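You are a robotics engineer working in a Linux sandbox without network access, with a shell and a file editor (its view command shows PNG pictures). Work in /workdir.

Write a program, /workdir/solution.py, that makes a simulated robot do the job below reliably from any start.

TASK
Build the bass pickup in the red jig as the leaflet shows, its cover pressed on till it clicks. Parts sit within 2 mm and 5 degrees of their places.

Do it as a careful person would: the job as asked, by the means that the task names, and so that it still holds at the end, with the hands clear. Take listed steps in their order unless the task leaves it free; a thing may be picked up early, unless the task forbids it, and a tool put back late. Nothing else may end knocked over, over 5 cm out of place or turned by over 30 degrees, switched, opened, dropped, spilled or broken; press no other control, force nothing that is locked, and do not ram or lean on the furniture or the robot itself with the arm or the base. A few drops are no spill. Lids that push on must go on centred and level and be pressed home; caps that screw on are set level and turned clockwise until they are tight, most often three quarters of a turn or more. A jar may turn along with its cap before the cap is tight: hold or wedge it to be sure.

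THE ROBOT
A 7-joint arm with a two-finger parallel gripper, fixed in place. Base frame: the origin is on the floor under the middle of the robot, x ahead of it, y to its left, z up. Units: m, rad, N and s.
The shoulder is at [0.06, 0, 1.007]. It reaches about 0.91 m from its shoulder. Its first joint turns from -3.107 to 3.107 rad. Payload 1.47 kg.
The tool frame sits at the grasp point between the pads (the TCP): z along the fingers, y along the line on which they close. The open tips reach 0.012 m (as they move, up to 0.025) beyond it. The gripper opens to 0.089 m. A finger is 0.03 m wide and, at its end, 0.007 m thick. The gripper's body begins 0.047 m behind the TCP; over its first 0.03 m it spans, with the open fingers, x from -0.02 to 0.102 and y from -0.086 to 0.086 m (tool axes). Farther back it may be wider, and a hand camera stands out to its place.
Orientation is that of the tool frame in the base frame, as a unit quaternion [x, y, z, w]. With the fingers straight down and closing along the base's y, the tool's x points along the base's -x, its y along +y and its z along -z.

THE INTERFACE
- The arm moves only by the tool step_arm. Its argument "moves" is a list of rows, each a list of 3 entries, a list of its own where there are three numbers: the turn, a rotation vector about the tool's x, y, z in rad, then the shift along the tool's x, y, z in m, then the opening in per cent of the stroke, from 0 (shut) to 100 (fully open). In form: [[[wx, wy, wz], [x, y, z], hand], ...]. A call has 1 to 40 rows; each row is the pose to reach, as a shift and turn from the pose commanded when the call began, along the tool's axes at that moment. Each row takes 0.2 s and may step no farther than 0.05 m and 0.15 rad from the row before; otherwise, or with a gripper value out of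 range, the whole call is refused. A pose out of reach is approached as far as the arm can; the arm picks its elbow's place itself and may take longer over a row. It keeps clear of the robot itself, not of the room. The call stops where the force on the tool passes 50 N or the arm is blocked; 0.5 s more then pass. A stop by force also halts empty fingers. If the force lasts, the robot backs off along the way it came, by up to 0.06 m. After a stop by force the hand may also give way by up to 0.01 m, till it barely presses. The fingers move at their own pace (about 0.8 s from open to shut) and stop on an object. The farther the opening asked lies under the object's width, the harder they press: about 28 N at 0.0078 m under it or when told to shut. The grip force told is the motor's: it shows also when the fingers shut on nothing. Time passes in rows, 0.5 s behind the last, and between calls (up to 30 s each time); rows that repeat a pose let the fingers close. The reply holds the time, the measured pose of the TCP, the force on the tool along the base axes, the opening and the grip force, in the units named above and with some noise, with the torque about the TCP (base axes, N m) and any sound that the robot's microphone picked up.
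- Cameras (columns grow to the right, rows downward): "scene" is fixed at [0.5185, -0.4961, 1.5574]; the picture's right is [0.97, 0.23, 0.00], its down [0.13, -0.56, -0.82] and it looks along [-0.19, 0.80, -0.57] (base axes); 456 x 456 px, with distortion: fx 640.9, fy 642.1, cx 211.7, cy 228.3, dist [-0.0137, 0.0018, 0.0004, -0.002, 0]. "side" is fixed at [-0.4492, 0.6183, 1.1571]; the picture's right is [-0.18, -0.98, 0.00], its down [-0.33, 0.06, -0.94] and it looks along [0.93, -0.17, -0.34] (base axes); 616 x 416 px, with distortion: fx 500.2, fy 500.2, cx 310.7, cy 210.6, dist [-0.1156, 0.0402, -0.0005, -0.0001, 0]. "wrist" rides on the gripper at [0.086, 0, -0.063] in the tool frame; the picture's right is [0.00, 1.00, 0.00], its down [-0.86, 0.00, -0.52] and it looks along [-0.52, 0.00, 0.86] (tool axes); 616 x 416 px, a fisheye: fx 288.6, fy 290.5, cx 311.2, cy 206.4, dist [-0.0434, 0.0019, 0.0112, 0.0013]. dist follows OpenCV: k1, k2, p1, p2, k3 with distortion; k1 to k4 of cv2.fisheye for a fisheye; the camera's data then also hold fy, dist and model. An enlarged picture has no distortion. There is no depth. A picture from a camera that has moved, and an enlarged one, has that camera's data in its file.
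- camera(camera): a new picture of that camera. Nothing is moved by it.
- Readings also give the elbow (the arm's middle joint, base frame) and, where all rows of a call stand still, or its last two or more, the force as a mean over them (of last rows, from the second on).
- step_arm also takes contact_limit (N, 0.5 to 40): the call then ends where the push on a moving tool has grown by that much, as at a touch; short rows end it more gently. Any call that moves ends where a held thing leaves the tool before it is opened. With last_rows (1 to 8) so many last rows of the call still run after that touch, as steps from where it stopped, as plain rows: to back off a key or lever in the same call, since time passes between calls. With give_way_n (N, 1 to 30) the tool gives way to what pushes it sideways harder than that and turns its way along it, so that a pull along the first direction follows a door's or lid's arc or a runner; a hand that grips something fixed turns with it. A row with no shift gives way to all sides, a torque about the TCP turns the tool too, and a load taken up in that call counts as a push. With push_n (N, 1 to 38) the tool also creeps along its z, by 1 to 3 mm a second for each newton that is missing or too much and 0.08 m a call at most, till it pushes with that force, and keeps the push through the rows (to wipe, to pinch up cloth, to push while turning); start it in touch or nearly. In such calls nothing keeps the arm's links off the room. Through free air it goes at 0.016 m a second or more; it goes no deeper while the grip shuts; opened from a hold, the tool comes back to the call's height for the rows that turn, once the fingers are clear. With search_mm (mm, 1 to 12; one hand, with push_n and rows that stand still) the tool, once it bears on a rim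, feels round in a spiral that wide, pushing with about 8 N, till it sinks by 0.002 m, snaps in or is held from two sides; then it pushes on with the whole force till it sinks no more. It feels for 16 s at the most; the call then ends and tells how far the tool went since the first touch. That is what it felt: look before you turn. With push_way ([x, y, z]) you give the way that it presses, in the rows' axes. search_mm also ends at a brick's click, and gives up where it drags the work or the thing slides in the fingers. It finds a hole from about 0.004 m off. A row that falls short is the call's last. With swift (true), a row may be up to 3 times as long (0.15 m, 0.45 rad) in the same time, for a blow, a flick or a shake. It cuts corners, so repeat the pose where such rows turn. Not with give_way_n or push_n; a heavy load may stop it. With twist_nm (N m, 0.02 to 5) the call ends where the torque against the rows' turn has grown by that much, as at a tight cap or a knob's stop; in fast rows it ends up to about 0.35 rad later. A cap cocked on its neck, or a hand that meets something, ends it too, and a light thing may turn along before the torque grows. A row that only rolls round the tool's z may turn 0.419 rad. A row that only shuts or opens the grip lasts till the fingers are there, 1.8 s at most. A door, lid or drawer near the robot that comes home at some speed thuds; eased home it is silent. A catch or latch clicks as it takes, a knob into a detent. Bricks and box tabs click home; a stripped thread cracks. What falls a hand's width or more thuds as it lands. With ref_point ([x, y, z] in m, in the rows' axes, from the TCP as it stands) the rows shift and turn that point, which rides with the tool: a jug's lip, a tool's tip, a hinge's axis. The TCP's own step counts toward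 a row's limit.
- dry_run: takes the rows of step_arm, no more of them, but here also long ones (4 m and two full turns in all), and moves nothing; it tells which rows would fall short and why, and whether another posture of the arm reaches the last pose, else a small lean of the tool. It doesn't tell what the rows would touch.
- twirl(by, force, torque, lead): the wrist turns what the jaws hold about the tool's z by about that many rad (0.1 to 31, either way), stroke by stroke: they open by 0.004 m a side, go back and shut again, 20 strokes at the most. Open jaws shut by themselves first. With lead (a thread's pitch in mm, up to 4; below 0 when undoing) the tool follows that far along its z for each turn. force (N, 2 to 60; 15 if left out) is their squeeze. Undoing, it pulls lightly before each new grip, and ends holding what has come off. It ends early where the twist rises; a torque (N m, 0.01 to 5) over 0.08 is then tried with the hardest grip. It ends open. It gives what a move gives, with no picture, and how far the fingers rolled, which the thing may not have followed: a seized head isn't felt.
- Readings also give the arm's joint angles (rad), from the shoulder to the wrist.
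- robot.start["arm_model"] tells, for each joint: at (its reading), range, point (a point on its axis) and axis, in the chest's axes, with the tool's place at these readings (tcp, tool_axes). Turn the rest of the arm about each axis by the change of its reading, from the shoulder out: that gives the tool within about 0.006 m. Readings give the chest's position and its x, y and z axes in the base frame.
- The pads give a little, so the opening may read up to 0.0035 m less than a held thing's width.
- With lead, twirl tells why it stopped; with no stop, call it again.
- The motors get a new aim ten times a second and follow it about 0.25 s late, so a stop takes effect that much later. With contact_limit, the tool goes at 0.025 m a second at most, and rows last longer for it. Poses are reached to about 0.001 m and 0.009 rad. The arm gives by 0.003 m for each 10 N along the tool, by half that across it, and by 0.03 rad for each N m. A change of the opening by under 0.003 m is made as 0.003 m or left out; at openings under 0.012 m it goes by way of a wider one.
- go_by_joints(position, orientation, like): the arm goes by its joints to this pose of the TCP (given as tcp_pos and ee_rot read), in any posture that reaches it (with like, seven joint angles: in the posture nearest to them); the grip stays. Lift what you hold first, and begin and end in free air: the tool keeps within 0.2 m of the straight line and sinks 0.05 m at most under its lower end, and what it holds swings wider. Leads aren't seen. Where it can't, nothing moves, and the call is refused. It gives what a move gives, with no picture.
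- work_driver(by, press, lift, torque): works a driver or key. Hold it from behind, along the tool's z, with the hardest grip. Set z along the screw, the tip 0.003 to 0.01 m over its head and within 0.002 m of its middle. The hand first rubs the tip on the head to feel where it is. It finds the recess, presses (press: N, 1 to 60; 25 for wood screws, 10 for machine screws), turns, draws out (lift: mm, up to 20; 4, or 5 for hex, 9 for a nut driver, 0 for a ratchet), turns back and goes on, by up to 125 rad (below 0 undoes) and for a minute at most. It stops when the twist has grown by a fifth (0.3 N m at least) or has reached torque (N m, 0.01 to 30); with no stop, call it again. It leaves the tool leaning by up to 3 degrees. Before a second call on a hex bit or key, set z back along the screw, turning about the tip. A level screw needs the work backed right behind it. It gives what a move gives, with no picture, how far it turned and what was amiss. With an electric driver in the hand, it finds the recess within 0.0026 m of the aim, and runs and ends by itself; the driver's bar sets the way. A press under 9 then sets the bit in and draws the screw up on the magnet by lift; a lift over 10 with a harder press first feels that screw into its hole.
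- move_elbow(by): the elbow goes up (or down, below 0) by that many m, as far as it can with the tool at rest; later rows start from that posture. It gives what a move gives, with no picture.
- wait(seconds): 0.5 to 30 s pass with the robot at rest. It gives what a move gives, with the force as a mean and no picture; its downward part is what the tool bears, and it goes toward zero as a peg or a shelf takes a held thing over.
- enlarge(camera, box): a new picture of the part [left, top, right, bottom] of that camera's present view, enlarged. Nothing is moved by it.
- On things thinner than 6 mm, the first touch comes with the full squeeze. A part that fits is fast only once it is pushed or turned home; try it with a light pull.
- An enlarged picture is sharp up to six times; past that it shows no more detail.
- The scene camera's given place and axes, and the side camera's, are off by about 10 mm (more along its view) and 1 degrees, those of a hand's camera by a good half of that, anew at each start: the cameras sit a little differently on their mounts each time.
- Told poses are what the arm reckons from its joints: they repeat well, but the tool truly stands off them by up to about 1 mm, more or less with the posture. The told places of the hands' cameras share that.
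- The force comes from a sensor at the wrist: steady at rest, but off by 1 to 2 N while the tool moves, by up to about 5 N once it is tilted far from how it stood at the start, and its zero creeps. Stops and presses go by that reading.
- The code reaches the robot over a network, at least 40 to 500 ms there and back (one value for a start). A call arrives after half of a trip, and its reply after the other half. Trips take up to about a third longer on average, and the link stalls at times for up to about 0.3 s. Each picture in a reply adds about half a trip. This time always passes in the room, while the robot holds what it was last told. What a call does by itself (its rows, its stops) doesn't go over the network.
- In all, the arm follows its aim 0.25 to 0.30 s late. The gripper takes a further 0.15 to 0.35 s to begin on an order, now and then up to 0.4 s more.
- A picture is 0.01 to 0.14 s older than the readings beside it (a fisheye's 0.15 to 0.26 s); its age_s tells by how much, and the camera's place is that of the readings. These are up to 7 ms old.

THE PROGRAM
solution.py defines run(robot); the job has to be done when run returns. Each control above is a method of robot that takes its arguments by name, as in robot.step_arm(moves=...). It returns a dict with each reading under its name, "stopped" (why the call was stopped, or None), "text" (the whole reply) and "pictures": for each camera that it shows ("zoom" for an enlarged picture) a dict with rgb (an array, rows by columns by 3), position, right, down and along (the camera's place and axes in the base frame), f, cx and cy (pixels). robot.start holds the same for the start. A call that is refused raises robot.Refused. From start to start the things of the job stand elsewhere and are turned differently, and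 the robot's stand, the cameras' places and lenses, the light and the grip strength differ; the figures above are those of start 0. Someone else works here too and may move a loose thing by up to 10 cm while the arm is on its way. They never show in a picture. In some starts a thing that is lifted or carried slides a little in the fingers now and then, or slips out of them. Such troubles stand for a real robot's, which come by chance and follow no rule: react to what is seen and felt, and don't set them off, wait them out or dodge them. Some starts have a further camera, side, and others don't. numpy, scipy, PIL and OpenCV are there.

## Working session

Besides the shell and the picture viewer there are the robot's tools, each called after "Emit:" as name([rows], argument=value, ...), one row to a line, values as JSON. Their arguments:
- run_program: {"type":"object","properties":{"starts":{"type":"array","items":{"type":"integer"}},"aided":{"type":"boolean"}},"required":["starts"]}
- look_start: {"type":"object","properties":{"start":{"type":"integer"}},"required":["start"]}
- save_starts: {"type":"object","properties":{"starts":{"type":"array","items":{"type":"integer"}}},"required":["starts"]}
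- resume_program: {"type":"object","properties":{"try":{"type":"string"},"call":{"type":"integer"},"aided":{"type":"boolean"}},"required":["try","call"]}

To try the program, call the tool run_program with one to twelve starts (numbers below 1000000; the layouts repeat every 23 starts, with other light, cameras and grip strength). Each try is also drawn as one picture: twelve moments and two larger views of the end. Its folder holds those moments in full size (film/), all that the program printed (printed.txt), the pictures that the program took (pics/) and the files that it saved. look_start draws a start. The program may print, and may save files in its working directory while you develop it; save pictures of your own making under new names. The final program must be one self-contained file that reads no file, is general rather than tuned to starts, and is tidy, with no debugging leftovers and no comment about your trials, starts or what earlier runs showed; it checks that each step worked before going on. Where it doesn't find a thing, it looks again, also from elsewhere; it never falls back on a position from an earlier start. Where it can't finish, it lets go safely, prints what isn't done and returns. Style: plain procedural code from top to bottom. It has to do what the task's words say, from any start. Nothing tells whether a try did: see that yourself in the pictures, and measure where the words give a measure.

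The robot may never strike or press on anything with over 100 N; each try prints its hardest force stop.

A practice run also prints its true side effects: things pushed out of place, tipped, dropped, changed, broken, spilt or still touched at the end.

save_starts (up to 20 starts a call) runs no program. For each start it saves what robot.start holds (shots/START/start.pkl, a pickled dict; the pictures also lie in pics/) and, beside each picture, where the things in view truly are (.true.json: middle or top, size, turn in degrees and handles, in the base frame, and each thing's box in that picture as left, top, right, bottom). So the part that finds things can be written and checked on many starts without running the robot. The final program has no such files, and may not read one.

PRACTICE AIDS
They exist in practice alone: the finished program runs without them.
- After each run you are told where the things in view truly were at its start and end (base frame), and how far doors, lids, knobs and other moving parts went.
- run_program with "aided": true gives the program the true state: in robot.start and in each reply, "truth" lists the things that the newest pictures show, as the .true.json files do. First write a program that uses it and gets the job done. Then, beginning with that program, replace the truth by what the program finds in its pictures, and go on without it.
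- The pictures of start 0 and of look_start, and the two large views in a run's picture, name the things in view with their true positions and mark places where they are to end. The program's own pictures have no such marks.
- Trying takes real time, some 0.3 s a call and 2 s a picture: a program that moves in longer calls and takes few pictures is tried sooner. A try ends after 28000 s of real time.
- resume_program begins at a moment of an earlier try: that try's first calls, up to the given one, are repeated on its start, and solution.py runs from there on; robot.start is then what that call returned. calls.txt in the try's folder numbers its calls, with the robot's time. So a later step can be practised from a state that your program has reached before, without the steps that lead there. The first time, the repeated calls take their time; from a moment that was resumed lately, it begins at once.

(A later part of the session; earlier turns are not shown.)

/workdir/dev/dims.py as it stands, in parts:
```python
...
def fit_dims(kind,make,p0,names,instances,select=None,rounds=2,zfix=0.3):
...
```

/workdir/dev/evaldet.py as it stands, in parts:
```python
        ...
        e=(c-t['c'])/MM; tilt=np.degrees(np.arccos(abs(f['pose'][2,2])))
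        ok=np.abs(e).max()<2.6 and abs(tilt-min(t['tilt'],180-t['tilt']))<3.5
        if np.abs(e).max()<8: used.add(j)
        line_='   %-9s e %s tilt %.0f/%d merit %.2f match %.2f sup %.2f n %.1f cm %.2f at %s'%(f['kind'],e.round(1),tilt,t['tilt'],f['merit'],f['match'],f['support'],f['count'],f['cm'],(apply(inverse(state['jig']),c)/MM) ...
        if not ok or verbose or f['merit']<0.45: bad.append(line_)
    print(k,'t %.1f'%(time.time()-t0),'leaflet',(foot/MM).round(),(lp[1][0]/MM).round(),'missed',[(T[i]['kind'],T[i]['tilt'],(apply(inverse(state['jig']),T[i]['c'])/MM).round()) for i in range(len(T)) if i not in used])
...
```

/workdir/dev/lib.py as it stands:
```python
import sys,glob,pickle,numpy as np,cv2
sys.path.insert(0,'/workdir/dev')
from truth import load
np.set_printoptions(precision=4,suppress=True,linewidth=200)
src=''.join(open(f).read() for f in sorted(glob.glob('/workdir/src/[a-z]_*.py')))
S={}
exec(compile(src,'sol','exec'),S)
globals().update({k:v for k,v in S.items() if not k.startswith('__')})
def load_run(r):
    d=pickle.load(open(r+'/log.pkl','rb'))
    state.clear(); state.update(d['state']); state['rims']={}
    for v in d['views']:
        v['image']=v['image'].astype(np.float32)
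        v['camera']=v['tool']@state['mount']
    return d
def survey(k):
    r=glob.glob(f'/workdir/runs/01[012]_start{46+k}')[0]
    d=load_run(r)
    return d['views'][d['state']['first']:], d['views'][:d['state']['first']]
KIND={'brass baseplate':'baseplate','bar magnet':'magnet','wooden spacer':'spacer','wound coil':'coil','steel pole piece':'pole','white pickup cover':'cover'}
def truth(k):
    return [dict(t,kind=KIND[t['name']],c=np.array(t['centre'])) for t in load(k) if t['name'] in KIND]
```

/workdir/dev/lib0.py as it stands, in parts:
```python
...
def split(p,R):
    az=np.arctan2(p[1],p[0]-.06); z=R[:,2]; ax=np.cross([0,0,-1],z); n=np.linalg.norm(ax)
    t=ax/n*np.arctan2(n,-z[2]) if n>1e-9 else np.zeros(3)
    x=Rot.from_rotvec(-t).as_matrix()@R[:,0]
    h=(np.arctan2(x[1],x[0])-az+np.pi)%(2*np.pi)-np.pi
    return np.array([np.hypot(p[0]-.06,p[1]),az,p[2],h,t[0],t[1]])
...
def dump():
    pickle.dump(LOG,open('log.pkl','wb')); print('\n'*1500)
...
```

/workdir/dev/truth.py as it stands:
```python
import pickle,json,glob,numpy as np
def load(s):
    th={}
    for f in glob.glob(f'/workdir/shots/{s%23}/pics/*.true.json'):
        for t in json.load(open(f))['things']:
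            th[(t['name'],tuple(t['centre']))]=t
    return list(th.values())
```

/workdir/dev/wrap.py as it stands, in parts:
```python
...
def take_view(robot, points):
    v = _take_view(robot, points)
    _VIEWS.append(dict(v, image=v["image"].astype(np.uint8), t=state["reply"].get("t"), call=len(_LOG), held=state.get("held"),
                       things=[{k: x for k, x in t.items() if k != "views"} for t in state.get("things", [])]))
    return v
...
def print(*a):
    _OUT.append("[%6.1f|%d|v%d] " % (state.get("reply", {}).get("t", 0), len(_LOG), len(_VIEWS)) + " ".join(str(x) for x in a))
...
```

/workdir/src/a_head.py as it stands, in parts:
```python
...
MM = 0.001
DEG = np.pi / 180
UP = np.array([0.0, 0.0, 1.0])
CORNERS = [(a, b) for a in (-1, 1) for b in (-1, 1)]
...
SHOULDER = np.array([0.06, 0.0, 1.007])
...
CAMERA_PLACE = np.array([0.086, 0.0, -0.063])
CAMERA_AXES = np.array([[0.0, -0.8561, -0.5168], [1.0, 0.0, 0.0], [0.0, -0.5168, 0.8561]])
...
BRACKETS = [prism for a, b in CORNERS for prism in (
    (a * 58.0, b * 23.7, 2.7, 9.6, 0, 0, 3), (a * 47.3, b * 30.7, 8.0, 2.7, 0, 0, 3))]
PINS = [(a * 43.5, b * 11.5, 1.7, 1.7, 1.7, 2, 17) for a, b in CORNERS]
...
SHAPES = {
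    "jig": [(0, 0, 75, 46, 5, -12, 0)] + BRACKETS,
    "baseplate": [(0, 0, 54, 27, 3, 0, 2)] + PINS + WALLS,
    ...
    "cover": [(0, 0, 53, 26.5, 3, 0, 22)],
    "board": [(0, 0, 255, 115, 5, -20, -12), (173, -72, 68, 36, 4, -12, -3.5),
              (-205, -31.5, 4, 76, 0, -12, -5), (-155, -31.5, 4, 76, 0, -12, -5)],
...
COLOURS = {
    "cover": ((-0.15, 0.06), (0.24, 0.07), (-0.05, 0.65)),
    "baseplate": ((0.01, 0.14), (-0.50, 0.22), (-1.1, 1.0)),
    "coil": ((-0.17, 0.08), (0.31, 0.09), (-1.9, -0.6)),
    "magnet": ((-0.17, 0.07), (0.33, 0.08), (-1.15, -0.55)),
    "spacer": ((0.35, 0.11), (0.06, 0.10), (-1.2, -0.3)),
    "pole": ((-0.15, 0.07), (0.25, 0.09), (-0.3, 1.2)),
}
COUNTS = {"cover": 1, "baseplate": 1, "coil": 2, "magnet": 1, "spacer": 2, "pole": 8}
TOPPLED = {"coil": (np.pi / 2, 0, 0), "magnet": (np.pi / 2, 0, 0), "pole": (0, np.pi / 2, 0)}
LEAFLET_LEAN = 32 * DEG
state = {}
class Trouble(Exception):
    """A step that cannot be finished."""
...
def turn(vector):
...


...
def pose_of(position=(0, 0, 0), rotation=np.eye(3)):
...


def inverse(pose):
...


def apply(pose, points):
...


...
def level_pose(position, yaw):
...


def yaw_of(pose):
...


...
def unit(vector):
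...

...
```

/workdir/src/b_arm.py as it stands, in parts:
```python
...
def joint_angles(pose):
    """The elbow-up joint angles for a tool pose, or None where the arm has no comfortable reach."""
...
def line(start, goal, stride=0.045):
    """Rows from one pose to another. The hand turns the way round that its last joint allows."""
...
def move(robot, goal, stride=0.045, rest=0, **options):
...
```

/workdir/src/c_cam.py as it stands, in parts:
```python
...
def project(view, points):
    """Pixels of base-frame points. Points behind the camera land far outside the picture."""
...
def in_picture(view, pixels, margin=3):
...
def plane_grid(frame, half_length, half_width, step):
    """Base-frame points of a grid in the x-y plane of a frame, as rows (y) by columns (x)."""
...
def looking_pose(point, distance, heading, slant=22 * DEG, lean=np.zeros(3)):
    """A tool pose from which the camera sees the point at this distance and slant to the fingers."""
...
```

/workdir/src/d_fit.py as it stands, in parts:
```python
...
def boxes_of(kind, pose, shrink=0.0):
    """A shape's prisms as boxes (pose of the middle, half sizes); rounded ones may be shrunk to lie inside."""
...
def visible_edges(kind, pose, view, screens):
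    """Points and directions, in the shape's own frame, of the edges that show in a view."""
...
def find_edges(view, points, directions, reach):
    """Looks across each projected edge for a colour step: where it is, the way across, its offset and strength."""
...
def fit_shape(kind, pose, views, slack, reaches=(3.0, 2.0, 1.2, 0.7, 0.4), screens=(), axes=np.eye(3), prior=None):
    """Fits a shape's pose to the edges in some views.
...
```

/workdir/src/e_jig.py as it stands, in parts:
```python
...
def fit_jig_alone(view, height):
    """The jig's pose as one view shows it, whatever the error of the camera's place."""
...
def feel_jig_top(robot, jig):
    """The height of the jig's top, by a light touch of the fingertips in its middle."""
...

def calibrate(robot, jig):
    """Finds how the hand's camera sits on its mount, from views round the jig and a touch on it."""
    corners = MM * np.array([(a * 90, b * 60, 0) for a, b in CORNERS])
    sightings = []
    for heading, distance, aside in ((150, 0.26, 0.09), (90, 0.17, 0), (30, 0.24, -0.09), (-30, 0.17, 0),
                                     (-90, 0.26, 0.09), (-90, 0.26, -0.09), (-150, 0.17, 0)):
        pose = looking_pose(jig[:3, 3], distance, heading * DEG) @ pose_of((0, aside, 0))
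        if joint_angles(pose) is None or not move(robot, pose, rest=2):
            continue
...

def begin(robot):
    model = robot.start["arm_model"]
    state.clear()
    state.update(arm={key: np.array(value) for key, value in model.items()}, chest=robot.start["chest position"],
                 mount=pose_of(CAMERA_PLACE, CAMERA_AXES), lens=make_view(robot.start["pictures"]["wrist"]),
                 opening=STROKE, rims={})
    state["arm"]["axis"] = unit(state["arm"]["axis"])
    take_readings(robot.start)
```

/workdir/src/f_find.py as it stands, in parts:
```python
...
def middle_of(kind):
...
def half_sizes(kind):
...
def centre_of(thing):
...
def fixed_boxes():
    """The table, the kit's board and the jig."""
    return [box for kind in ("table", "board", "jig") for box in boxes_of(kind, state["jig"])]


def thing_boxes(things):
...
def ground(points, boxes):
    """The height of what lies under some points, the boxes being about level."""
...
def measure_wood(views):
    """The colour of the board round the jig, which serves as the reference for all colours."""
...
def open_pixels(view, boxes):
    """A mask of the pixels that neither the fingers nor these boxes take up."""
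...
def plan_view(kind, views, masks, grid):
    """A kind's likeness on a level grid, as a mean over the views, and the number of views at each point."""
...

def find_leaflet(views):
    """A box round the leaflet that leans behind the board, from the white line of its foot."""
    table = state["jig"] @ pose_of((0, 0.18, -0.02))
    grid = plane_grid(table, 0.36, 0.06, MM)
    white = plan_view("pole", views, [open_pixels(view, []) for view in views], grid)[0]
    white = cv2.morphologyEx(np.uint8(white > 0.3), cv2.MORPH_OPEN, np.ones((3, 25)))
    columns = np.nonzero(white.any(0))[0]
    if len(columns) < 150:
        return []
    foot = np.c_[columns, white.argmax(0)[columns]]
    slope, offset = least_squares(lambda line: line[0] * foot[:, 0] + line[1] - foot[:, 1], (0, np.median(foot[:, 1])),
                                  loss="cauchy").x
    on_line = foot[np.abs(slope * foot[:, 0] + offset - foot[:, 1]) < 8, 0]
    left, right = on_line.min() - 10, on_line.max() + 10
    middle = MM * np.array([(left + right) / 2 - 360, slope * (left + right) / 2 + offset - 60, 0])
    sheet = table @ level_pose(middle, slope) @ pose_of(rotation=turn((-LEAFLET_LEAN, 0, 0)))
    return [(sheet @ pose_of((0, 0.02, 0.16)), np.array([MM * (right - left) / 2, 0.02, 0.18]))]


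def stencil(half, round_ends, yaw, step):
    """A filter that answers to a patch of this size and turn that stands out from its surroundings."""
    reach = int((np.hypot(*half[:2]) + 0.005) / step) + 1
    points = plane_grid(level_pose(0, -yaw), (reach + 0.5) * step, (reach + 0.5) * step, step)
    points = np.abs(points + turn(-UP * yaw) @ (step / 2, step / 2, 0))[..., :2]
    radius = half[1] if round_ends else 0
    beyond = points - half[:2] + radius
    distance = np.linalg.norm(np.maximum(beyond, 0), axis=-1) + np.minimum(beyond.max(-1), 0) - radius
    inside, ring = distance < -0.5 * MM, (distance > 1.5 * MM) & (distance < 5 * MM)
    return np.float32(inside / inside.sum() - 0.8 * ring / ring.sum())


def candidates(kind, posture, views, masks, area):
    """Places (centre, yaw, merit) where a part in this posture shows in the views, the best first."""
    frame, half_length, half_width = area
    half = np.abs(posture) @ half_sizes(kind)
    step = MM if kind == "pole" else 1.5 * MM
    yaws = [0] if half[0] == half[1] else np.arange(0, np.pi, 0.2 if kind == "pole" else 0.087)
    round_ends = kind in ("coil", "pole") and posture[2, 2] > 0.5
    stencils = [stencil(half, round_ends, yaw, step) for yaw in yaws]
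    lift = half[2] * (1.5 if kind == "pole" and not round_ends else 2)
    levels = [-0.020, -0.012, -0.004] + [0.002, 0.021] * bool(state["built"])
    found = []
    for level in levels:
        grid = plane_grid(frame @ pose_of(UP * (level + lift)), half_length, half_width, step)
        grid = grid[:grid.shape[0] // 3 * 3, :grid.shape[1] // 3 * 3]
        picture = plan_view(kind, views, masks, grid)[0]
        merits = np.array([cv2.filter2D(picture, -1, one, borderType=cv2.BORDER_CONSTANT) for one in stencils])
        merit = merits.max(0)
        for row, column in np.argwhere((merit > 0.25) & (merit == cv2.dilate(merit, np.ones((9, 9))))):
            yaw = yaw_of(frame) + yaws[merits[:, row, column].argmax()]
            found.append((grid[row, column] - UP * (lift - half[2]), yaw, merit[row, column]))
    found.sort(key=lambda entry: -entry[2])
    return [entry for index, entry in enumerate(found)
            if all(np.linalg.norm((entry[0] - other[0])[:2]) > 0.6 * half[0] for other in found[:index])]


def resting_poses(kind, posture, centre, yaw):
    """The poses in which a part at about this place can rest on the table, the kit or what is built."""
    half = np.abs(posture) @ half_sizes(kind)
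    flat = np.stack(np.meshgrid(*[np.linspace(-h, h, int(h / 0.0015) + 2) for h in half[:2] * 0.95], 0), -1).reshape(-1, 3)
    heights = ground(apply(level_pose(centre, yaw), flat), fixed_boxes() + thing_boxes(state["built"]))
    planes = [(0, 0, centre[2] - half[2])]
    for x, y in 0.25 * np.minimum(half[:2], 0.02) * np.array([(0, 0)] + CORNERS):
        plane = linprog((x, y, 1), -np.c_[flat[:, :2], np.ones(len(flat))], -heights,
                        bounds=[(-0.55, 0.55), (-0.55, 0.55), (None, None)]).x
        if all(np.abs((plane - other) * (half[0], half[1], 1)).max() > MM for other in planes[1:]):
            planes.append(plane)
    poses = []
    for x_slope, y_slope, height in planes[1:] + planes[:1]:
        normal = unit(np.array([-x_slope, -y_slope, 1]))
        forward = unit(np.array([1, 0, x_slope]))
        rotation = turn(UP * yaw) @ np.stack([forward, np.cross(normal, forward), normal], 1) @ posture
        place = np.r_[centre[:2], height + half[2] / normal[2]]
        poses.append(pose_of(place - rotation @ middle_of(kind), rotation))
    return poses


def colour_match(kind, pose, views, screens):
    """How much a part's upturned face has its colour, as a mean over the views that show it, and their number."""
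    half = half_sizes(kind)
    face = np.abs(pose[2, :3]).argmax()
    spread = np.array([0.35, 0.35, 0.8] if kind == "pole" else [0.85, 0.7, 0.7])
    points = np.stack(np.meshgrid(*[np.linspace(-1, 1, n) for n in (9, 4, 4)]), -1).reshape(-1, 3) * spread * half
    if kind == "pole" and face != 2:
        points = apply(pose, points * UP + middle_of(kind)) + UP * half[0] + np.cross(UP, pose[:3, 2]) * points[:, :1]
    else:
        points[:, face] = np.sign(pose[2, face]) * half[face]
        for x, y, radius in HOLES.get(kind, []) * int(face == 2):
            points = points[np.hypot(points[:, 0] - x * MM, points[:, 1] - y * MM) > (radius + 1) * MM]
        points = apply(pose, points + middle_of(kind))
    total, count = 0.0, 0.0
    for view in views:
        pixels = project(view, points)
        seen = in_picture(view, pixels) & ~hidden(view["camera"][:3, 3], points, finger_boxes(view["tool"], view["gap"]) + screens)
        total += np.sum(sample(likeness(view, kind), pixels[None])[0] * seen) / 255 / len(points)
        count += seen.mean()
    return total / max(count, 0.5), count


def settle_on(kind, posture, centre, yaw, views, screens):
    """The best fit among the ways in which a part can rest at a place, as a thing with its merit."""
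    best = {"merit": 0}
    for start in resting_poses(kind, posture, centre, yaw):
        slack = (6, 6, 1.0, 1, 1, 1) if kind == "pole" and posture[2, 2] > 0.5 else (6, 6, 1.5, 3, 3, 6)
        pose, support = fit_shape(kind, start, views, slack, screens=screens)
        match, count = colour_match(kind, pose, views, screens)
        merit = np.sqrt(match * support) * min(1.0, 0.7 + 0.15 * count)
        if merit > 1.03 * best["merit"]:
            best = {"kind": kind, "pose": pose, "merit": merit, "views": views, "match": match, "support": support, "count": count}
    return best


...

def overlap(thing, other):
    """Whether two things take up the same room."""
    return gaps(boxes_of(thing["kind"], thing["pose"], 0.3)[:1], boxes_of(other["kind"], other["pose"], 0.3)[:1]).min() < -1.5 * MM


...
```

View /tmp/s.png

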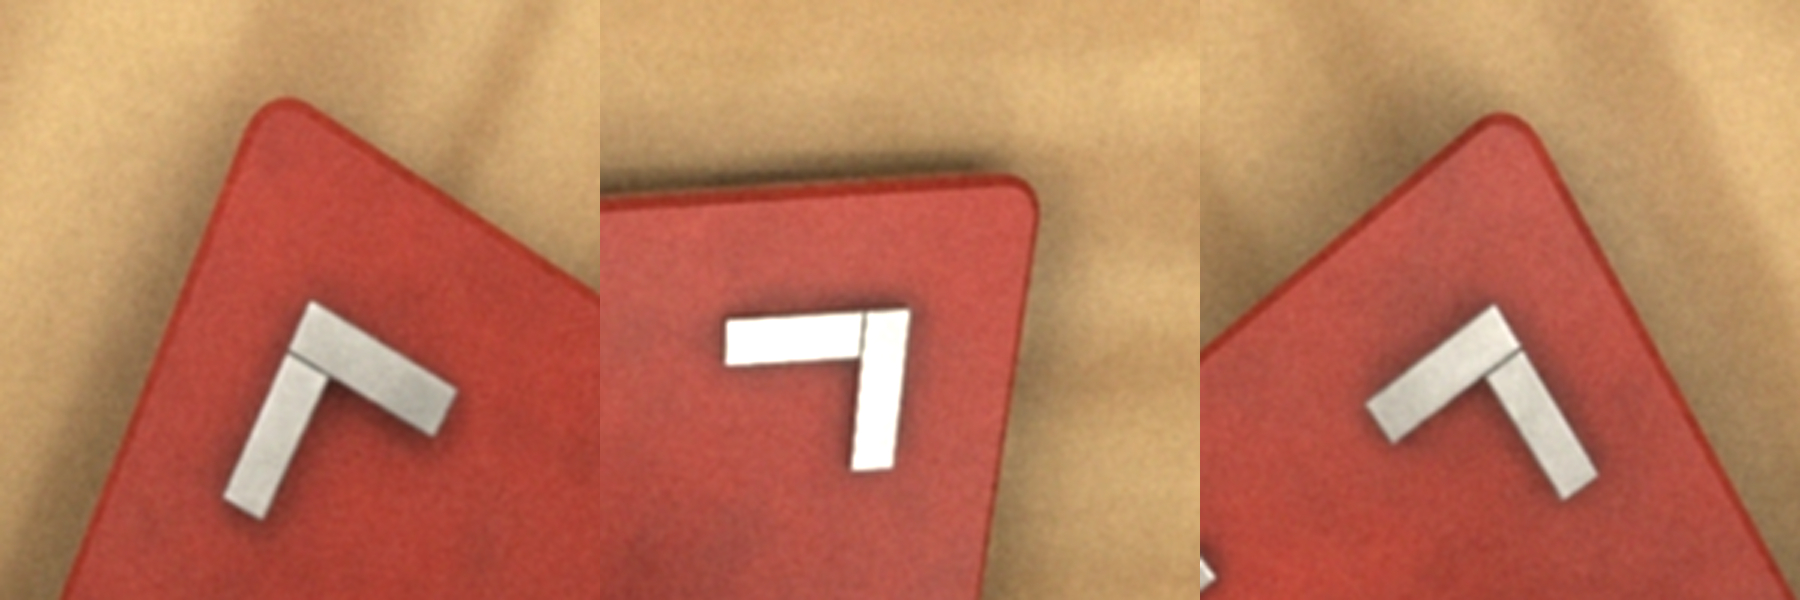

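```bash
cd /workdir; python3 - <<'E'
p='src/a_head.py'
s=open(p).read()
s=s.replace("(a * 58.0, b * 23.7, 2.7, 9.6, 0, 0, 3), (a * 47.3, b * 30.7, 8.0, 2.7, 0, 0, 3))]","(a * 57.05, b * 23.45, 2.6, 9.25, 0, 0, 3), (a * 46.3, b * 30.15, 8.2, 2.55, 0, 0, 3))]")
s=s.replace('"jig": [(0, 0, 75, 46, 5, -12, 0)] + BRACKETS','"jig": [(0, 0, 74.9, 45.9, 5, -10, -1.3)] + BRACKETS')
s=s.replace("(173, -72, 68, 36, 4, -12, -3.5)","(173, -72, 68, 36, 4, -12, -5), (0, 0, 75, 46, 5, -12, 0)")
open(p,'w').write(s)
p='src/e_jig.py'
s=open(p).read()
a=s.index('def calibrate('); b=s.index('def begin(')
s=s[:a]+'''def sight_jig(view, jig):
    """Where the jig's edges are in a view, or None if it does not show well."""
    seen, support = fit_jig_alone(view, jig[2, 3])
    if support < 0.4:
        return None
    seen = seen if seen[:3, 0] @ jig[:3, 0] > 0 else seen @ level_pose(0, np.pi)
    points, directions = visible_edges("jig", seen, view, ())
    pixels, across, _, weight = find_edges(view, apply(seen, points), directions @ seen[:3, :3].T, 1.5)
    weight *= np.select([points[:, 2] > 2 * MM, np.abs(points[:, 2] + 2 * MM) < 1.5 * MM], [1.0, 0.5], 0.0)
    return {"view": view, "points": points, "pixels": pixels, "across": across * weight[:, None], "place": seen[:3, 3]}


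def fit_mount(sightings, jig):
    """The camera's mount and the jig's pose on which all sightings agree; the jig's height stays as given."""
    def unpack(x):
        return pose_of(CAMERA_PLACE + x[:3], turn(x[3:6]) @ CAMERA_AXES), level_pose((x[6], x[7], jig[2, 3]), x[8])

    def misfits(x):
        mount, pose = unpack(x)
        pixels = [project(dict(one["view"], camera=one["view"]["tool"] @ mount), apply(pose, one["points"])) for one in sightings]
        return np.concatenate([np.sum((there - one["pixels"]) * one["across"], 1) for there, one in zip(pixels, sightings)])

    result = least_squares(misfits, np.r_[np.zeros(6), jig[:2, 3], yaw_of(jig)], loss="soft_l1", f_scale=0.7, x_scale=0.001)
    if np.median(np.abs(result.fun)) > 1.5:
        raise Trouble("the views of the jig do not agree")
    return unpack(result.x)


def calibrate(robot, jig):
    """Finds the jig exactly and how the hand's camera sits on its mount, from views round the jig and a touch on it."""
    corners = MM * np.array([(a * 90, b * 60, 0) for a, b in CORNERS])
    sightings = []
    for heading, distance, aside in ((150, 0.26, 0.09), (90, 0.17, 0), (30, 0.24, -0.09), (-30, 0.17, 0),
                                     (-90, 0.26, 0.09), (-90, 0.26, -0.09), (-150, 0.17, 0)):
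        pose = looking_pose(jig[:3, 3], distance, heading * DEG) @ pose_of((0, aside, 0))
        if joint_angles(pose) is not None and move(robot, pose, rest=2):
            sightings.append(sight_jig(take_view(robot, apply(jig, corners)), jig))
    sightings = [one for one in sightings if one]
    if len(sightings) < 3:
        raise Trouble("the jig was not seen clearly")
    jig[:3, 3] = np.mean([one["place"] for one in sightings], axis=0)
    jig[2, 3] = feel_jig_top(robot, jig)
    state["mount"], jig = fit_mount(sightings, jig)
    state["jig"] = jig if jig[:2, 1] @ (jig[:2, 3] - SHOULDER[:2]) > 0 else jig @ level_pose(0, np.pi)
    measure_wood([one["view"] for one in sightings])


'''+s[b:]
open(p,'w').write(s)
E
cat > dev/recal.py <<'E'
from lib import *
out={}
for k in range(23):
    r=glob.glob(f'/workdir/runs/01[012]_start{46+k}')[0]; d=load_run(r); f=d['state']['first']; jig=state['jig']
    vs=d['views'][:f] if k not in (0,2,4,7) else d['views'][:f]+[d['views'][f+i] for i in (2,3,4)]
    sg=[s for s in (sight_jig(v,jig) for v in vs) if s]
    out[k]=fit_mount(sg,jig); print(k,len(sg),((inverse(state['mount'])@out[k][0])[:3,3]/MM).round(1),round(yaw_of(out[k][1])/DEG,2),end=' | ')
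pickle.dump(out,open('/workdir/dev/recal.pkl','wb'))
E
cd dev; python3 recal.py; cat >> lib.py <<'E'
_survey=survey
def survey(k):
    views,cal=_survey(k)
    state['mount'],state['jig']=pickle.load(open('/workdir/dev/recal.pkl','rb'))[k]
    for v in views+cal: v['camera']=v['tool']@state['mount']
    return views,cal
E
cd ..; sed -i 's/for kind in ("table", "board", "jig") for box/for kind in ("table", "board", "jig") for box/' src/f_find.py; (python3 dev/evaldet.py 0 0 1 2 3 4 5 6 7 8 9 10 11 > /tmp/e1.txt & python3 dev/evaldet.py 0 12 13 14 15 16 17 18 19 20 21 22 > /tmp/e2.txt; wait); echo; cat /tmp/e1.txt /tmp/e2.txt | cut -c1-150 | awk '!/merit 0\.[0-2]/'
```

```text
0 9 [ 0.1 -0.2  2.8] -44.99 | 1 6 [0.3 0.6 2.2] -45.03 | 2 9 [ 0.1 -0.2  2.7] -89.88 | 3 7 [-0.1  0.3  1.9] -89.96 | 4 9 [-0.4  0.3  2.9] -44.95 | 5 7 [0.2 0.8 1.9] -44.88 | 6 7 [0.3 0.7 2. ] -90.03 | 7 9 [ 0.  -0.1  2.7] -90.01 | 8 5 [0.1 0.7 2.4] -44.97 | 9 7 [0.1 0.5 1.9] -45.0 | 10 7 [0.3 0.5 1.9] -45.0 | 11 6 [0.2 0.9 2.1] -45.01 | 12 7 [0.2 0.5 1.8] -89.98 | 13 7 [-0.1  0.2  1.9] -45.0 | 14 7 [0.3 0.8 2. ] -90.06 | 15 7 [0.2 0.8 2. ] -44.97 | 16 6 [0.4 0.5 2.2] -44.99 | 17 7 [0.4 0.5 2. ] -90.04 | 18 7 [0.2 0.5 2. ] -45.07 | 19 7 [0.3 0.7 1.9] -89.87 | 20 7 [-0.   0.4  1.8] -45.03 | 21 7 [-0.1  0.9  2. ] -45.06 | 22 7 [0.3 0.5 2.3] -45.16 | 
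0 t 11.2 leaflet [ 47. 146. -20.] 176.0 missed [('pole', 0, array([169., 124., -10.]))]
   pole      e [-118.8  318.3  -13.1] tilt 89/0 merit 0.61 match 0.99 sup 0.38 n 2.0 cm 0.60 at [-200.  148.  -15.]
   pole      e [-95.7 293.4   2.3] tilt 90/0 merit 0.59 match 0.99 sup 0.35 n 2.0 cm 0.59 at [-166.  147.    1.]
   pole      e [-71.8 272.1 -13.7] tilt 89/0 merit 0.54 match 1.00 sup 0.30 n 3.0 cm 0.73 at [-134.  149.  -15.]
1 t 10.7 leaflet [ -3. 146. -20.] 226.0 missed []
2 t 11.4 leaflet [ -3. 146. -20.] 226.0 missed []
   pole      e [ 6.7 -0.5 16.1] tilt 0/0 merit 0.59 match 1.00 sup 0.48 n 1.0 cm 0.85 at [ 289. -198.    7.]
   pole      e [-6.4  0.6  3.6] tilt 70/90 merit 0.47 match 0.67 sup 0.34 n 2.0 cm 0.35 at [ 47. 123. -12.]
   pole      e [-205.2  392.4  -13.9] tilt 88/0 merit 0.42 match 0.54 sup 0.46 n 1.0 cm 0.33 at [-251. -227.  -15.]
3 t 11.5 leaflet [ -3. 146. -20.] 226.0 missed []
4 t 12.0 leaflet [ -3. 145. -20.] 226.0 missed []
   pole      e [-0.4 -1.3 -3. ] tilt 90/90 merit 0.73 match 0.84 sup 0.64 n 3.1 cm 0.69 at [  84. -131.  -18.]
   pole      e [ 6.4  6.5 14.8] tilt 0/0 merit 0.42 match 0.50 sup 0.35 n 2.0 cm 0.34 at [306. -90.   6.]
   pole      e [-7.3 -2.3 16.1] tilt 0/0 merit 0.37 match 0.50 sup 0.28 n 2.0 cm 0.42 at [340. -34.   7.]
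5 t 11.6 leaflet [ -3. 145. -20.] 226.0 missed []
   pole      e [ 2.8 -4.1  8.5] tilt 0/0 merit 0.41 match 0.37 sup 0.44 n 3.0 cm 0.50 at [113.  75.   6.]
6 t 11.2 leaflet [  7. 149. -20.] 226.0 missed []
   pole      e [ 2.1  4.  15.2] tilt 1/90 merit 0.45 match 0.51 sup 0.40 n 3.0 cm 0.52 at [262.  26.  -2.]
   pole      e [-13.1   1.1  23.9] tilt 1/90 merit 0.42 match 0.49 sup 0.36 n 2.0 cm 0.42 at [146. 116.   7.]
7 t 11.7 leaflet [ -3. 146. -20.] 226.0 missed []
   pole      e [-8.7  0.9 14.8] tilt 0/0 merit 0.43 match 0.50 sup 0.38 n 2.0 cm 0.40 at [313.  41.   5.]
   pole      e [-5.   2.3 16.8] tilt 0/0 merit 0.36 match 0.50 sup 0.26 n 2.0 cm 0.41 at [323. -47.   7.]
8 t 11.0 leaflet [ 46. 138. -20.] 175.0 missed [('pole', 0, array([ 327., -132.,   -9.]))]
   pole      e [-193.6  247.8  -13.6] tilt 89/0 merit 0.63 match 0.99 sup 0.40 n 2.0 cm 0.60 at [-202.  139.  -15.]
   pole      e [-169.5  224.2    0.7] tilt 89/0 merit 0.60 match 0.96 sup 0.38 n 2.0 cm 0.58 at [-168.  140.   -1.]
   pole      e [-148.2  199.9  -14.8] tilt 90/0 merit 0.56 match 1.00 sup 0.32 n 2.0 cm 0.80 at [-136.  138.  -16.]
9 t 11.4 leaflet [ -3. 145. -20.] 226.0 missed []
   pole      e [ 6.4  5.2 16.9] tilt 0/0 merit 0.40 match 0.50 sup 0.32 n 2.0 cm 0.36 at [293. -75.   7.]
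10 t 12.1 leaflet [ -2. 139. -20.] 226.0 missed [('pole', 70, array([-18., 128., -12.]))]
   pole      e [-10.5  -9.2  11.4] tilt 0/70 merit 0.38 match 0.50 sup 0.29 n 2.0 cm 0.28 at [-19. 114.  -1.]
   pole      e [ 6.6  4.3 17.4] tilt 1/0 merit 0.37 match 0.49 sup 0.27 n 2.0 cm 0.31 at [280. -44.   8.]
11 t 12.3 leaflet [  0. 142. -20.] 226.0 missed [('pole', 90, array([ 37., 129., -16.])), ('pole', 90, array([177., 128., -16.]))]
   spacer    e [-0.1  0.3 -0. ] tilt 4/90 merit 0.81 match 0.74 sup 0.89 n 2.0 cm 0.73 at [-278.   21.  -18.]
   pole      e [-2.7  7.7 17.7] tilt 1/0 merit 0.32 match 0.46 sup 0.22 n 2.0 cm 0.36 at [  65. -119.    8.]
12 t 10.9 leaflet [  5. 147. -20.] 226.0 missed []
   pole      e [-7.   1.3  3.9] tilt 66/90 merit 0.47 match 0.59 sup 0.38 n 2.0 cm 0.44 at [  5. 121. -11.]
   pole      e [-10.9 -10.1  13.6] tilt 0/90 merit 0.42 match 0.50 sup 0.36 n 2.0 cm 0.41 at [ 17. 117.  -1.]
   pole      e [-13.6 -15.4  22.8] tilt 0/90 merit 0.38 match 0.49 sup 0.30 n 2.0 cm 0.40 at [ 22. 115.   8.]
13 t 11.3 leaflet [-20. 149. -20.] 226.0 missed []
   pole      e [-1.7 -1.5  0.3] tilt 85/90 merit 0.70 match 0.95 sup 0.52 n 2.1 cm 0.48 at [128. 126. -15.]
   pole      e [-3.1 -4.7 12.6] tilt 29/90 merit 0.45 match 0.49 sup 0.41 n 2.0 cm 0.43 at [130. 122.  -3.]
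   pole      e [  3.2 -17.7  14.4] tilt 1/90 merit 0.43 match 0.50 sup 0.38 n 2.0 cm 0.42 at [143. 118.  -1.]
14 t 11.0 leaflet [ 38. 145. -20.] 186.0 missed []
   pole      e [ 51.1 235.9 -13.3] tilt 90/0 merit 0.59 match 0.99 sup 0.35 n 2.0 cm 0.60 at [-200.  148.  -15.]
   pole      e [ 50.8 205.    1.5] tilt 90/0 merit 0.58 match 0.99 sup 0.34 n 2.0 cm 0.58 at [-169.  148.    0.]
15 t 11.2 leaflet [-56. 145. -20.] 279.0 missed []
   pole      e [  3.7   3.1 -10.2] tilt 88/0 merit 0.35 match 0.46 sup 0.28 n 2.0 cm 0.37 at [264. 126. -19.]
16 t 11.5 leaflet [ -2. 145. -20.] 226.0 missed []
17 t 11.8 leaflet [ -2. 145. -20.] 226.0 missed []
18 t 10.8 leaflet [ -3. 145. -20.] 225.0 missed [('pole', 90, array([188., 131., -16.]))]
   coil      e [ 2.7 -0.2 -4.2] tilt 6/24 merit 0.68 match 0.76 sup 0.62 n 2.0 cm 0.57 at [269. 109. -15.]
   magnet    e [0.5 0.2 1. ] tilt 5/0 merit 0.91 match 0.99 sup 0.84 n 3.2 cm 0.95 at [-58. 105.  -9.]
   pole      e [ 3.9  5.2 16.4] tilt 0/0 merit 0.59 match 0.97 sup 0.50 n 1.0 cm 0.80 at [ 320. -194.    7.]
   pole      e [-14.2  -5.5  22.3] tilt 1/90 merit 0.42 match 0.49 sup 0.36 n 2.0 cm 0.28 at [182. 117.   7.]
   pole      e [ 1.1 -4.8 15.4] tilt 1/90 merit 0.36 match 0.35 sup 0.37 n 2.4 cm 0.31 at [  90. -131.   -0.]
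19 t 11.4 leaflet [  1. 146. -20.] 222.0 missed []
   pole      e [ 5.8  7.4 15.5] tilt 0/0 merit 0.41 match 0.50 sup 0.34 n 2.0 cm 0.40 at [ 251. -199.    6.]
20 t 11.6 leaflet [ 11. 145. -20.] 226.0 missed []
   spacer    e [ 0.4  0.3 -0.8] tilt 3/90 merit 0.80 match 0.72 sup 0.89 n 2.9 cm 0.71 at [-268.   67.  -19.]
   pole      e [ 3.3  6.6 17.6] tilt 1/0 merit 0.37 match 0.45 sup 0.30 n 2.0 cm 0.34 at [340. -43.   8.]
21 t 11.1 leaflet [ -2. 145. -20.] 226.0 missed []
   pole      e [-9.6  1.4 15.7] tilt 1/0 merit 0.43 match 0.50 sup 0.36 n 2.0 cm 0.40 at [-74. 117.   7.]
22 t 11.5 leaflet [ -3. 146. -20.] 225.0 missed []
   pole      e [-3.2  6.1 15.2] tilt 1/0 merit 0.39 match 0.50 sup 0.30 n 2.0 cm 0.40 at [ 242. -168.    7.]
```

```bash
cd /workdir; cat > /tmp/v.py <<'E'
import sys; sys.path.insert(0,'/workdir/dev')
from lib import *
tiles=[]
for k in (2,4,6,10,11,12,18,20):
    views,cal=survey(k); measure_wood(cal)
    for t in truth(k):
        if (t['kind']=='pole' and t['tilt']>10) or (k==18 and t['kind']=='coil' and t['tilt']>10):
            n=0
            for v in views:
                c=project(v,t['c'])
                if in_picture(v,c,20) and c[1]<540 and n<2:
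                    n+=1; w=80 if t['kind']=='pole' else 260
                    a=cv2.resize(cv2.getRectSubPix(v['image'],(w,w),tuple(map(float,c))),(200,200),interpolation=cv2.INTER_CUBIC)
                    a=np.clip(a*1.3,0,255).astype(np.uint8); cv2.putText(a,str(k),(3,15),0,.5,(255,255,0),1); tiles.append(a)
while len(tiles)%9: tiles.append(0*tiles[0])
cv2.imwrite('/tmp/s.png',np.vstack([np.hstack(tiles[i:i+9]) for i in range(0,len(tiles),9)])[...,::-1])
E
python3 /tmp/v.py
```

```text
(no output)
```

View /tmp/s.png

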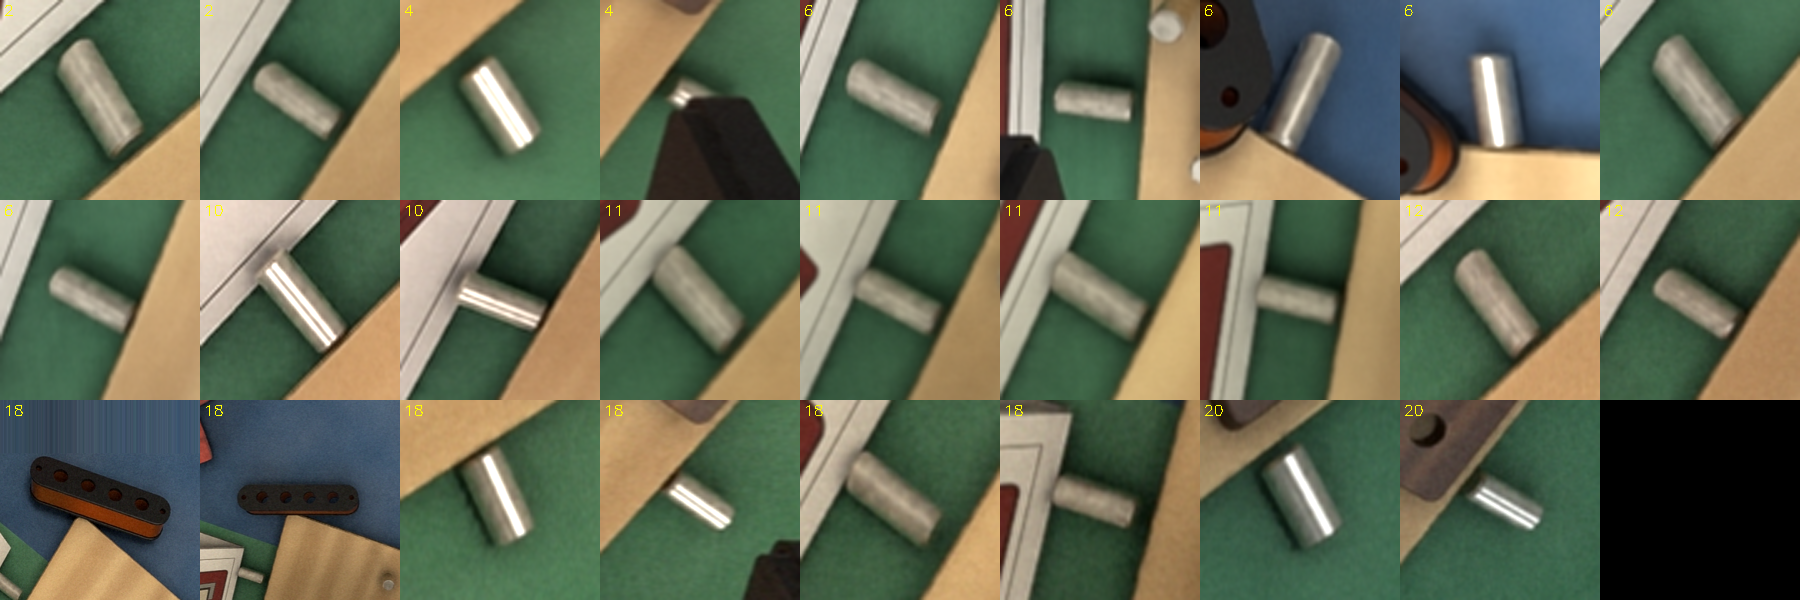

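```bash
cd /workdir; python3 - <<'E'
p='src/a_head.py'
s=open(p).read()
s=s.replace('"pole": ((-0.15, 0.07), (0.25, 0.09), (-0.3, 1.2)),','"pole": ((-0.14, 0.07), (0.23, 0.09), (-0.45, 1.2)),')
open(p,'w').write(s)
p='src/f_find.py'
s=open(p).read()
a=s.index('def find_leaflet('); b=s.index('def stencil(')
s=s[:a]+'''def find_leaflet(views):
    """A box round the leaflet that leans behind the board, from the white line of its foot."""
    table = state["jig"] @ pose_of((0, 0.18, -0.02))
    grid = plane_grid(table, 0.36, 0.06, MM)
    white = plan_view("pole", views, [open_pixels(view, []) for view in views], grid)[0]
    white = cv2.morphologyEx(np.uint8(white > 0.3), cv2.MORPH_OPEN, np.ones((3, 25)))
    columns = np.nonzero(white.any(0))[0]
    if len(columns) < 150:
        return []
    foot = white.argmax(0)[columns]
    slope, offset = least_squares(lambda line: line[0] * columns + line[1] - foot, (0, np.median(foot)), loss="cauchy").x
    rows = np.clip(slope * columns + offset + 2, 0, len(white) - 1).astype(int)
    columns = columns[white[rows, columns] > 0]
    runs = np.split(columns, np.nonzero(np.diff(columns) > 30)[0] + 1)
    left, right = max(runs, key=len)[[0, -1]] + (-10, 10)
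    middle = MM * np.array([(left + right) / 2 - 360, slope * (left + right) / 2 + offset - 61.5, 0])
    sheet = table @ level_pose(middle, slope) @ pose_of(rotation=turn((-LEAFLET_LEAN, 0, 0)))
    return [(sheet @ pose_of((0, 0.02, 0.17)), np.array([MM * (right - left) / 2, 0.02, 0.17]))]


'''+s[b:]
a=s.index('def resting_poses('); b=s.index('def colour_match(')
s=s[:a]+'''def resting_poses(kind, posture, centre, yaw):
    """The poses in which a part at about this place can rest on what is known, then some that need another support."""
    half = np.abs(posture) @ half_sizes(kind)
    flat = np.stack(np.meshgrid(*[np.linspace(-h, h, int(h / 0.0015) + 2) for h in half[:2] * 0.95], 0), -1).reshape(-1, 3)
    heights = ground(apply(level_pose(centre, yaw), flat), fixed_boxes() + thing_boxes(state["built"]))
    resting = []
    for x, y in 0.25 * np.minimum(half[:2], 0.02) * np.array([(0, 0)] + CORNERS):
        plane = linprog((x, y, 1), -np.c_[flat[:, :2], np.ones(len(flat))], -heights,
                        bounds=[(-0.55, 0.55), (-0.55, 0.55), (None, None)]).x
        if all(np.abs((plane - other) * (half[0], half[1], 1)).max() > MM for other in resting):
            resting.append(plane)
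    propped = [(0, 0, centre[2] - half[2])]
    if half[0] > half[1]:
        slopes = [(sign * min(0.35, 0.005 / half[0]), 0) for sign in (-1, 1)] + [(0, sign * 0.35) for sign in (-1, 1)]
        propped += [(x, y, heights.min() + abs(x) * half[0] + abs(y) * half[1]) for x, y in slopes[:2 if kind == "pole" else 4]]
    poses = []
    for x_slope, y_slope, height in resting + propped:
        normal = unit(np.array([-x_slope, -y_slope, 1]))
        forward = unit(np.array([1, 0, x_slope]))
        rotation = turn(UP * yaw) @ np.stack([forward, np.cross(normal, forward), normal], 1) @ posture
        place = np.r_[centre[:2], height + half[2] / normal[2]]
        poses.append(pose_of(place - rotation @ middle_of(kind), rotation))
    return poses[:len(resting)], poses[len(resting):]


'''+s[b:]
a=s.index('def settle_on('); b=s.index('def overlap(')
s=s[:a]+'''def judge(kind, pose, support, views, screens):
    """A fitted part as a thing, with a merit from its edges, its colour and the number of views that show it."""
    match, count = colour_match(kind, pose, views, screens)
    merit = np.sqrt(support) * match ** (1.0 if kind == "pole" else 0.5) * min(1.0, 0.7 + 0.15 * count)
    return {"kind": kind, "pose": pose, "merit": merit, "views": views, "match": match, "support": support, "count": count}


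def settle_on(kind, posture, centre, yaw, views, screens):
    """The best fit among the ways in which a part can rest at a place."""
    best = {"merit": 0}
    slack = (6, 6, 0.5, 0.3, 0.3, 1) if kind == "pole" and posture[2, 2] > 0.5 else (6, 6, 0.5, 0.7, 1, 6)
    for starts, doubt, looseness in zip(resting_poses(kind, posture, centre, yaw), (1.0, 0.88), (1, 4)):
        for start in starts if best["merit"] < 0.8 else []:
            fit = fit_shape(kind, start, views, np.array(slack) * looseness, screens=screens, axes=turn(UP * yaw))
            thing = judge(kind, *fit, views, screens)
            if thing["merit"] * doubt > best["merit"]:
                best = dict(thing, merit=thing["merit"] * doubt)
    return best


def detect(views, area, known):
    """The parts that some views show within an area, besides the known ones."""
    found = []
    for kind in COLOURS:
        wanted = COUNTS[kind] - sum(thing["kind"] == kind for thing in state["built"])
        screens = state["leaflet"] + thing_boxes(known + found)
        masked = screens + boxes_of("jig", state["jig"])[1:]
        masks = [open_pixels(view, [(pose, half + MM) for pose, half in masked]) for view in views]
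        options = []
        for posture in ([np.eye(3)] + ([turn(TOPPLED[kind])] if kind in TOPPLED else [])) * (wanted > 0):
            for centre, yaw, merit in candidates(kind, posture, views, masks, area)[:wanted + 1 + wanted // 2]:
                showing = [view for view in views if in_picture(view, project(view, centre), -20)]
                options.append(dict(settle_on(kind, posture, centre, yaw, showing, screens), cm=merit))
        chosen = []
        for thing in sorted(options, key=lambda option: -option["merit"]):
            if thing["merit"] > 0.35 and not any(overlap(thing, other) for other in chosen):
                chosen.append(thing)
        found += chosen[:wanted + (kind == "pole")]
    return found


'''+s[b:]
s=s.replace('''    return [entry for index, entry in enumerate(found)
            if all(np.linalg.norm((entry[0] - other[0])[:2]) > 0.6 * half[0] for other in found[:index])]''','''    return [entry for index, entry in enumerate(found)
            if all(np.linalg.norm((entry[0] - other[0])[:2]) > max(0.3 * half[0], 0.006) for other in found[:index])]''')
open(p,'w').write(s)
E
cat > dev/ev.sh <<'E'
cd /workdir; (python3 dev/evaldet.py 0 0 1 2 3 4 5 6 7 8 9 10 11 > /tmp/e1.txt 2>&1 & python3 dev/evaldet.py 0 12 13 14 15 16 17 18 19 20 21 22 > /tmp/e2.txt 2>&1; wait); cat /tmp/e1.txt /tmp/e2.txt | cut -c1-150 | grep -v "missed \[\]" 
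E
sed -i "s/ok=np.abs(e).max()<2.6 and abs(tilt-min(t\['tilt'\],180-t\['tilt'\]))<3.5/ok=np.abs(e).max()<2.1 and (abs(tilt-min(t['tilt'],180-t['tilt']))<3.5 or (f['kind']=='spacer' and t['tilt']==90))/; s/line_='   %-9s/line_=str(k)+'   %-9s/; s/f\['merit'\]<0.45/f['merit']<0.55/" dev/evaldet.py; bash dev/ev.sh; grep -h leaflet /tmp/e1.txt /tmp/e2.txt | cut -d' ' -f3,5-11 | tr '\n' ';' | sed 's/missed//g'
```

```text
1   pole      e [ 0.   0.2 -0.5] tilt 0/0 merit 0.45 match 0.60 sup 0.57 n 2.0 cm 0.49 at [315. -43.  -9.]
4   pole      e [-0.4 -1.4 -3.2] tilt 89/90 merit 0.50 match 0.71 sup 0.64 n 3.1 cm 0.59 at [  84. -132.  -18.]
7   pole      e [0.2 1.  1. ] tilt 0/0 merit 0.54 match 0.70 sup 0.60 n 3.0 cm 0.62 at [324. -41.  -9.]
7   pole      e [0.7 1.3 0.7] tilt 90/90 merit 0.49 match 0.63 sup 0.61 n 3.1 cm 0.58 at [  80. -127.  -15.]
11   pole      e [-1.  -1.5  0. ] tilt 84/90 merit 0.62 match 0.98 sup 0.51 n 2.0 cm 0.72 at [177. 126. -16.]
14   pole      e [-1.9  7.3  9.7] tilt 29/0 merit 0.44 match 0.83 sup 0.28 n 2.0 cm 0.38 at [255. 102.   0.]
15   pole      e [-10.    1.9   9.5] tilt 38/0 merit 0.39 match 0.77 sup 0.26 n 2.0 cm 0.38 at [255. 115.   1.]
18   pole      e [0.9 1.2 0.1] tilt 90/90 merit 0.44 match 0.56 sup 0.61 n 4.2 cm 0.52 at [  86. -127.  -15.]
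13.7 [ -1. 150. -12.] 222.0  [];13.5 [ -2. 150. -12.] 222.0  [];14.4 [ -2. 150. -12.] 223.0  [];13.4 [ -1. 150. -12.] 222.0  [];12.7 [ -0. 149. -12.] 221.0  [];13.2 [ -1. 149. -12.] 222.0  [];12.8 [  8. 153. -12.] 223.0 ;13.2 [ -2. 150. -12.] 222.0  [];13.2 [ -3. 141. -12.] 222.0  [];14.4 [ -1. 149. -12.] 222.0  [];12.3 [ -1. 143. -12.] 222.0  [];12.4 [  2. 146. -12.] 223.0 ;14.1 [  7. 151. -12.] 222.0 ;14.1 [-18. 153. -12.] 223.0  [];13.6 [ -1. 149. -12.] 222.0  [];13.3 [ -1. 149. -12.] 222.0  [];11.8 [ -1. 149. -12.] 222.0  [];13.4 [ -1. 149. -12.] 222.0  [];12.9 [ -2. 149. -12.] 222.0  [];12.5 [ -2. 150. -12.] 222.0  [];13.5 [ 12. 149. -12.] 222.0  [];13.5 [ -1. 149. -12.] 222.0  [];12.1 [ -1. 150. -12.] 220.0  [];
```

```bash
cd /workdir; python3 - <<'E'
p='src/f_find.py'
s=open(p).read()
s=s.replace('''            if thing["merit"] > 0.35 and not any(overlap(thing, other) for other in chosen):
                chosen.append(thing)
''','''            if thing["merit"] > 0.35 and not any(overlap(thing, other) for other in chosen):
                if colour_match(kind, thing["pose"], thing["views"], screens + thing_boxes(chosen))[1] > 0.5 * thing["count"]:
                    chosen.append(thing)
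''')
open(p,'w').write(s)
E
cat > /tmp/d3.py <<'E'
import sys; sys.path.insert(0,'/workdir/dev')
from dims import *
inst={k:[] for k in COUNTS}; ez={k:[] for k in COUNTS}
for k in (1,3,5,6,8,9,10,11,12,13,14,15,16,17,19,20,21,22):
    views,cal=survey(k); T=truth(k)
    for v in views: v['image']=v['image'].astype(np.float16).astype(np.float32)
    for f in pickle.load(open(f'/tmp/det{k}.pkl','rb'))[:-1]:
        c=centre_of(f); t=min((t for t in T if t['kind']==f['kind']),key=lambda t:np.linalg.norm(t['c']-c))
        if t['tilt']>0 or f['merit']<0.6: continue
        z=round((t['foot_top_z'][0]-0.76)*1000)*MM+state['jig'][2,3]
        vs=[v for v in views if in_picture(v,project(v,c),30)]
        if len(vs)<2 or len(inst[f['kind']])>24: continue
        ez[f['kind']].append((f['pose'][2,3]-z)/MM)
        inst[f['kind']].append((vs,level_pose(np.r_[f['pose'][:2,3],z],yaw_of(f['pose']))))
print({k:(round(np.mean(v),2),round(np.std(v),2)) for k,v in ez.items()})
fit_dims('magnet',lambda a,b,h,bo:([(0,0,a,b,0,bo,h)],[]),(36,6.3,6,0),'hx hy h bottom',inst['magnet'],rounds=3)
fit_dims('spacer',lambda a,b,h,bo:([(0,0,a,b,0,bo,h)],[]),(36,2.9,6,0),'hx hy h bottom',inst['spacer'],rounds=3)
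fit_dims('coil',lambda a,b,h,bo,p,r,px,pr:([(0,0,a,b,b,bo,h)],[(p*x,0,r) for x in(-1.5,-.5,.5,1.5)]+[(x*px,0,pr) for x in(-1,1)]),(49,11,12.7,0,19,5,43.5,2),'hx hy h bottom pitch r px pr',inst['coil'],rounds=3)
fit_dims('cover',lambda a,b,c,h,bo,p,r,y:([(0,0,a,b,c,bo,h)],[(p*x,s*y,r) for x in(-1.5,-.5,.5,1.5) for s in(-1,1)]),(53,26.5,3,22,0,19,5.2,11.5),'hx hy c h bottom pitch r y',inst['cover'],rounds=3)
fit_dims('pole',lambda r,h,r2,h2,bo:([(0,0,r,r,r,bo,h),(0,0,r2,r2,r2,0,h2)],[]),(4.75,21.2,3.9,22,.8),'r h r2 h2 bottom',inst['pole'],rounds=3,select=None)
fit_dims('baseplate',lambda a,b,c,h:([(0,0,a,b,c,0,h)],[]),(54,27,3,2),'hx hy c h',inst['baseplate'],rounds=3)
E
python3 /tmp/d3.py
```

```text
{'cover': (np.float64(-0.68), np.float64(0.39)), 'baseplate': (np.float64(0.13), np.float64(0.21)), 'coil': (np.float64(-0.04), np.float64(0.31)), 'magnet': (np.float64(-0.05), np.float64(0.25)), 'spacer': (np.float64(-0.1), np.float64(0.25)), 'pole': (np.float64(-0.36), np.float64(0.23))}
magnet 17 hx 35.94 hy 6.15 h 5.73 bottom 0.26
spacer 25 hx 35.96 hy 2.78 h 5.72 bottom 0.21
coil 25 hx 49.20 hy 11.02 h 12.53 bottom -0.04 pitch 19.02 r 4.83 px 43.55 pr 1.85
cover 16 hx 52.90 hy 26.47 c 3.16 h 21.28 bottom 0.23 pitch 19.01 r 5.07 y 11.49
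pole 25 r 4.22 h 20.88 r2 4.09 h2 21.39 bottom -1.55
baseplate 3 hx 53.69 hy 26.68 c 3.11 h 2.16
```

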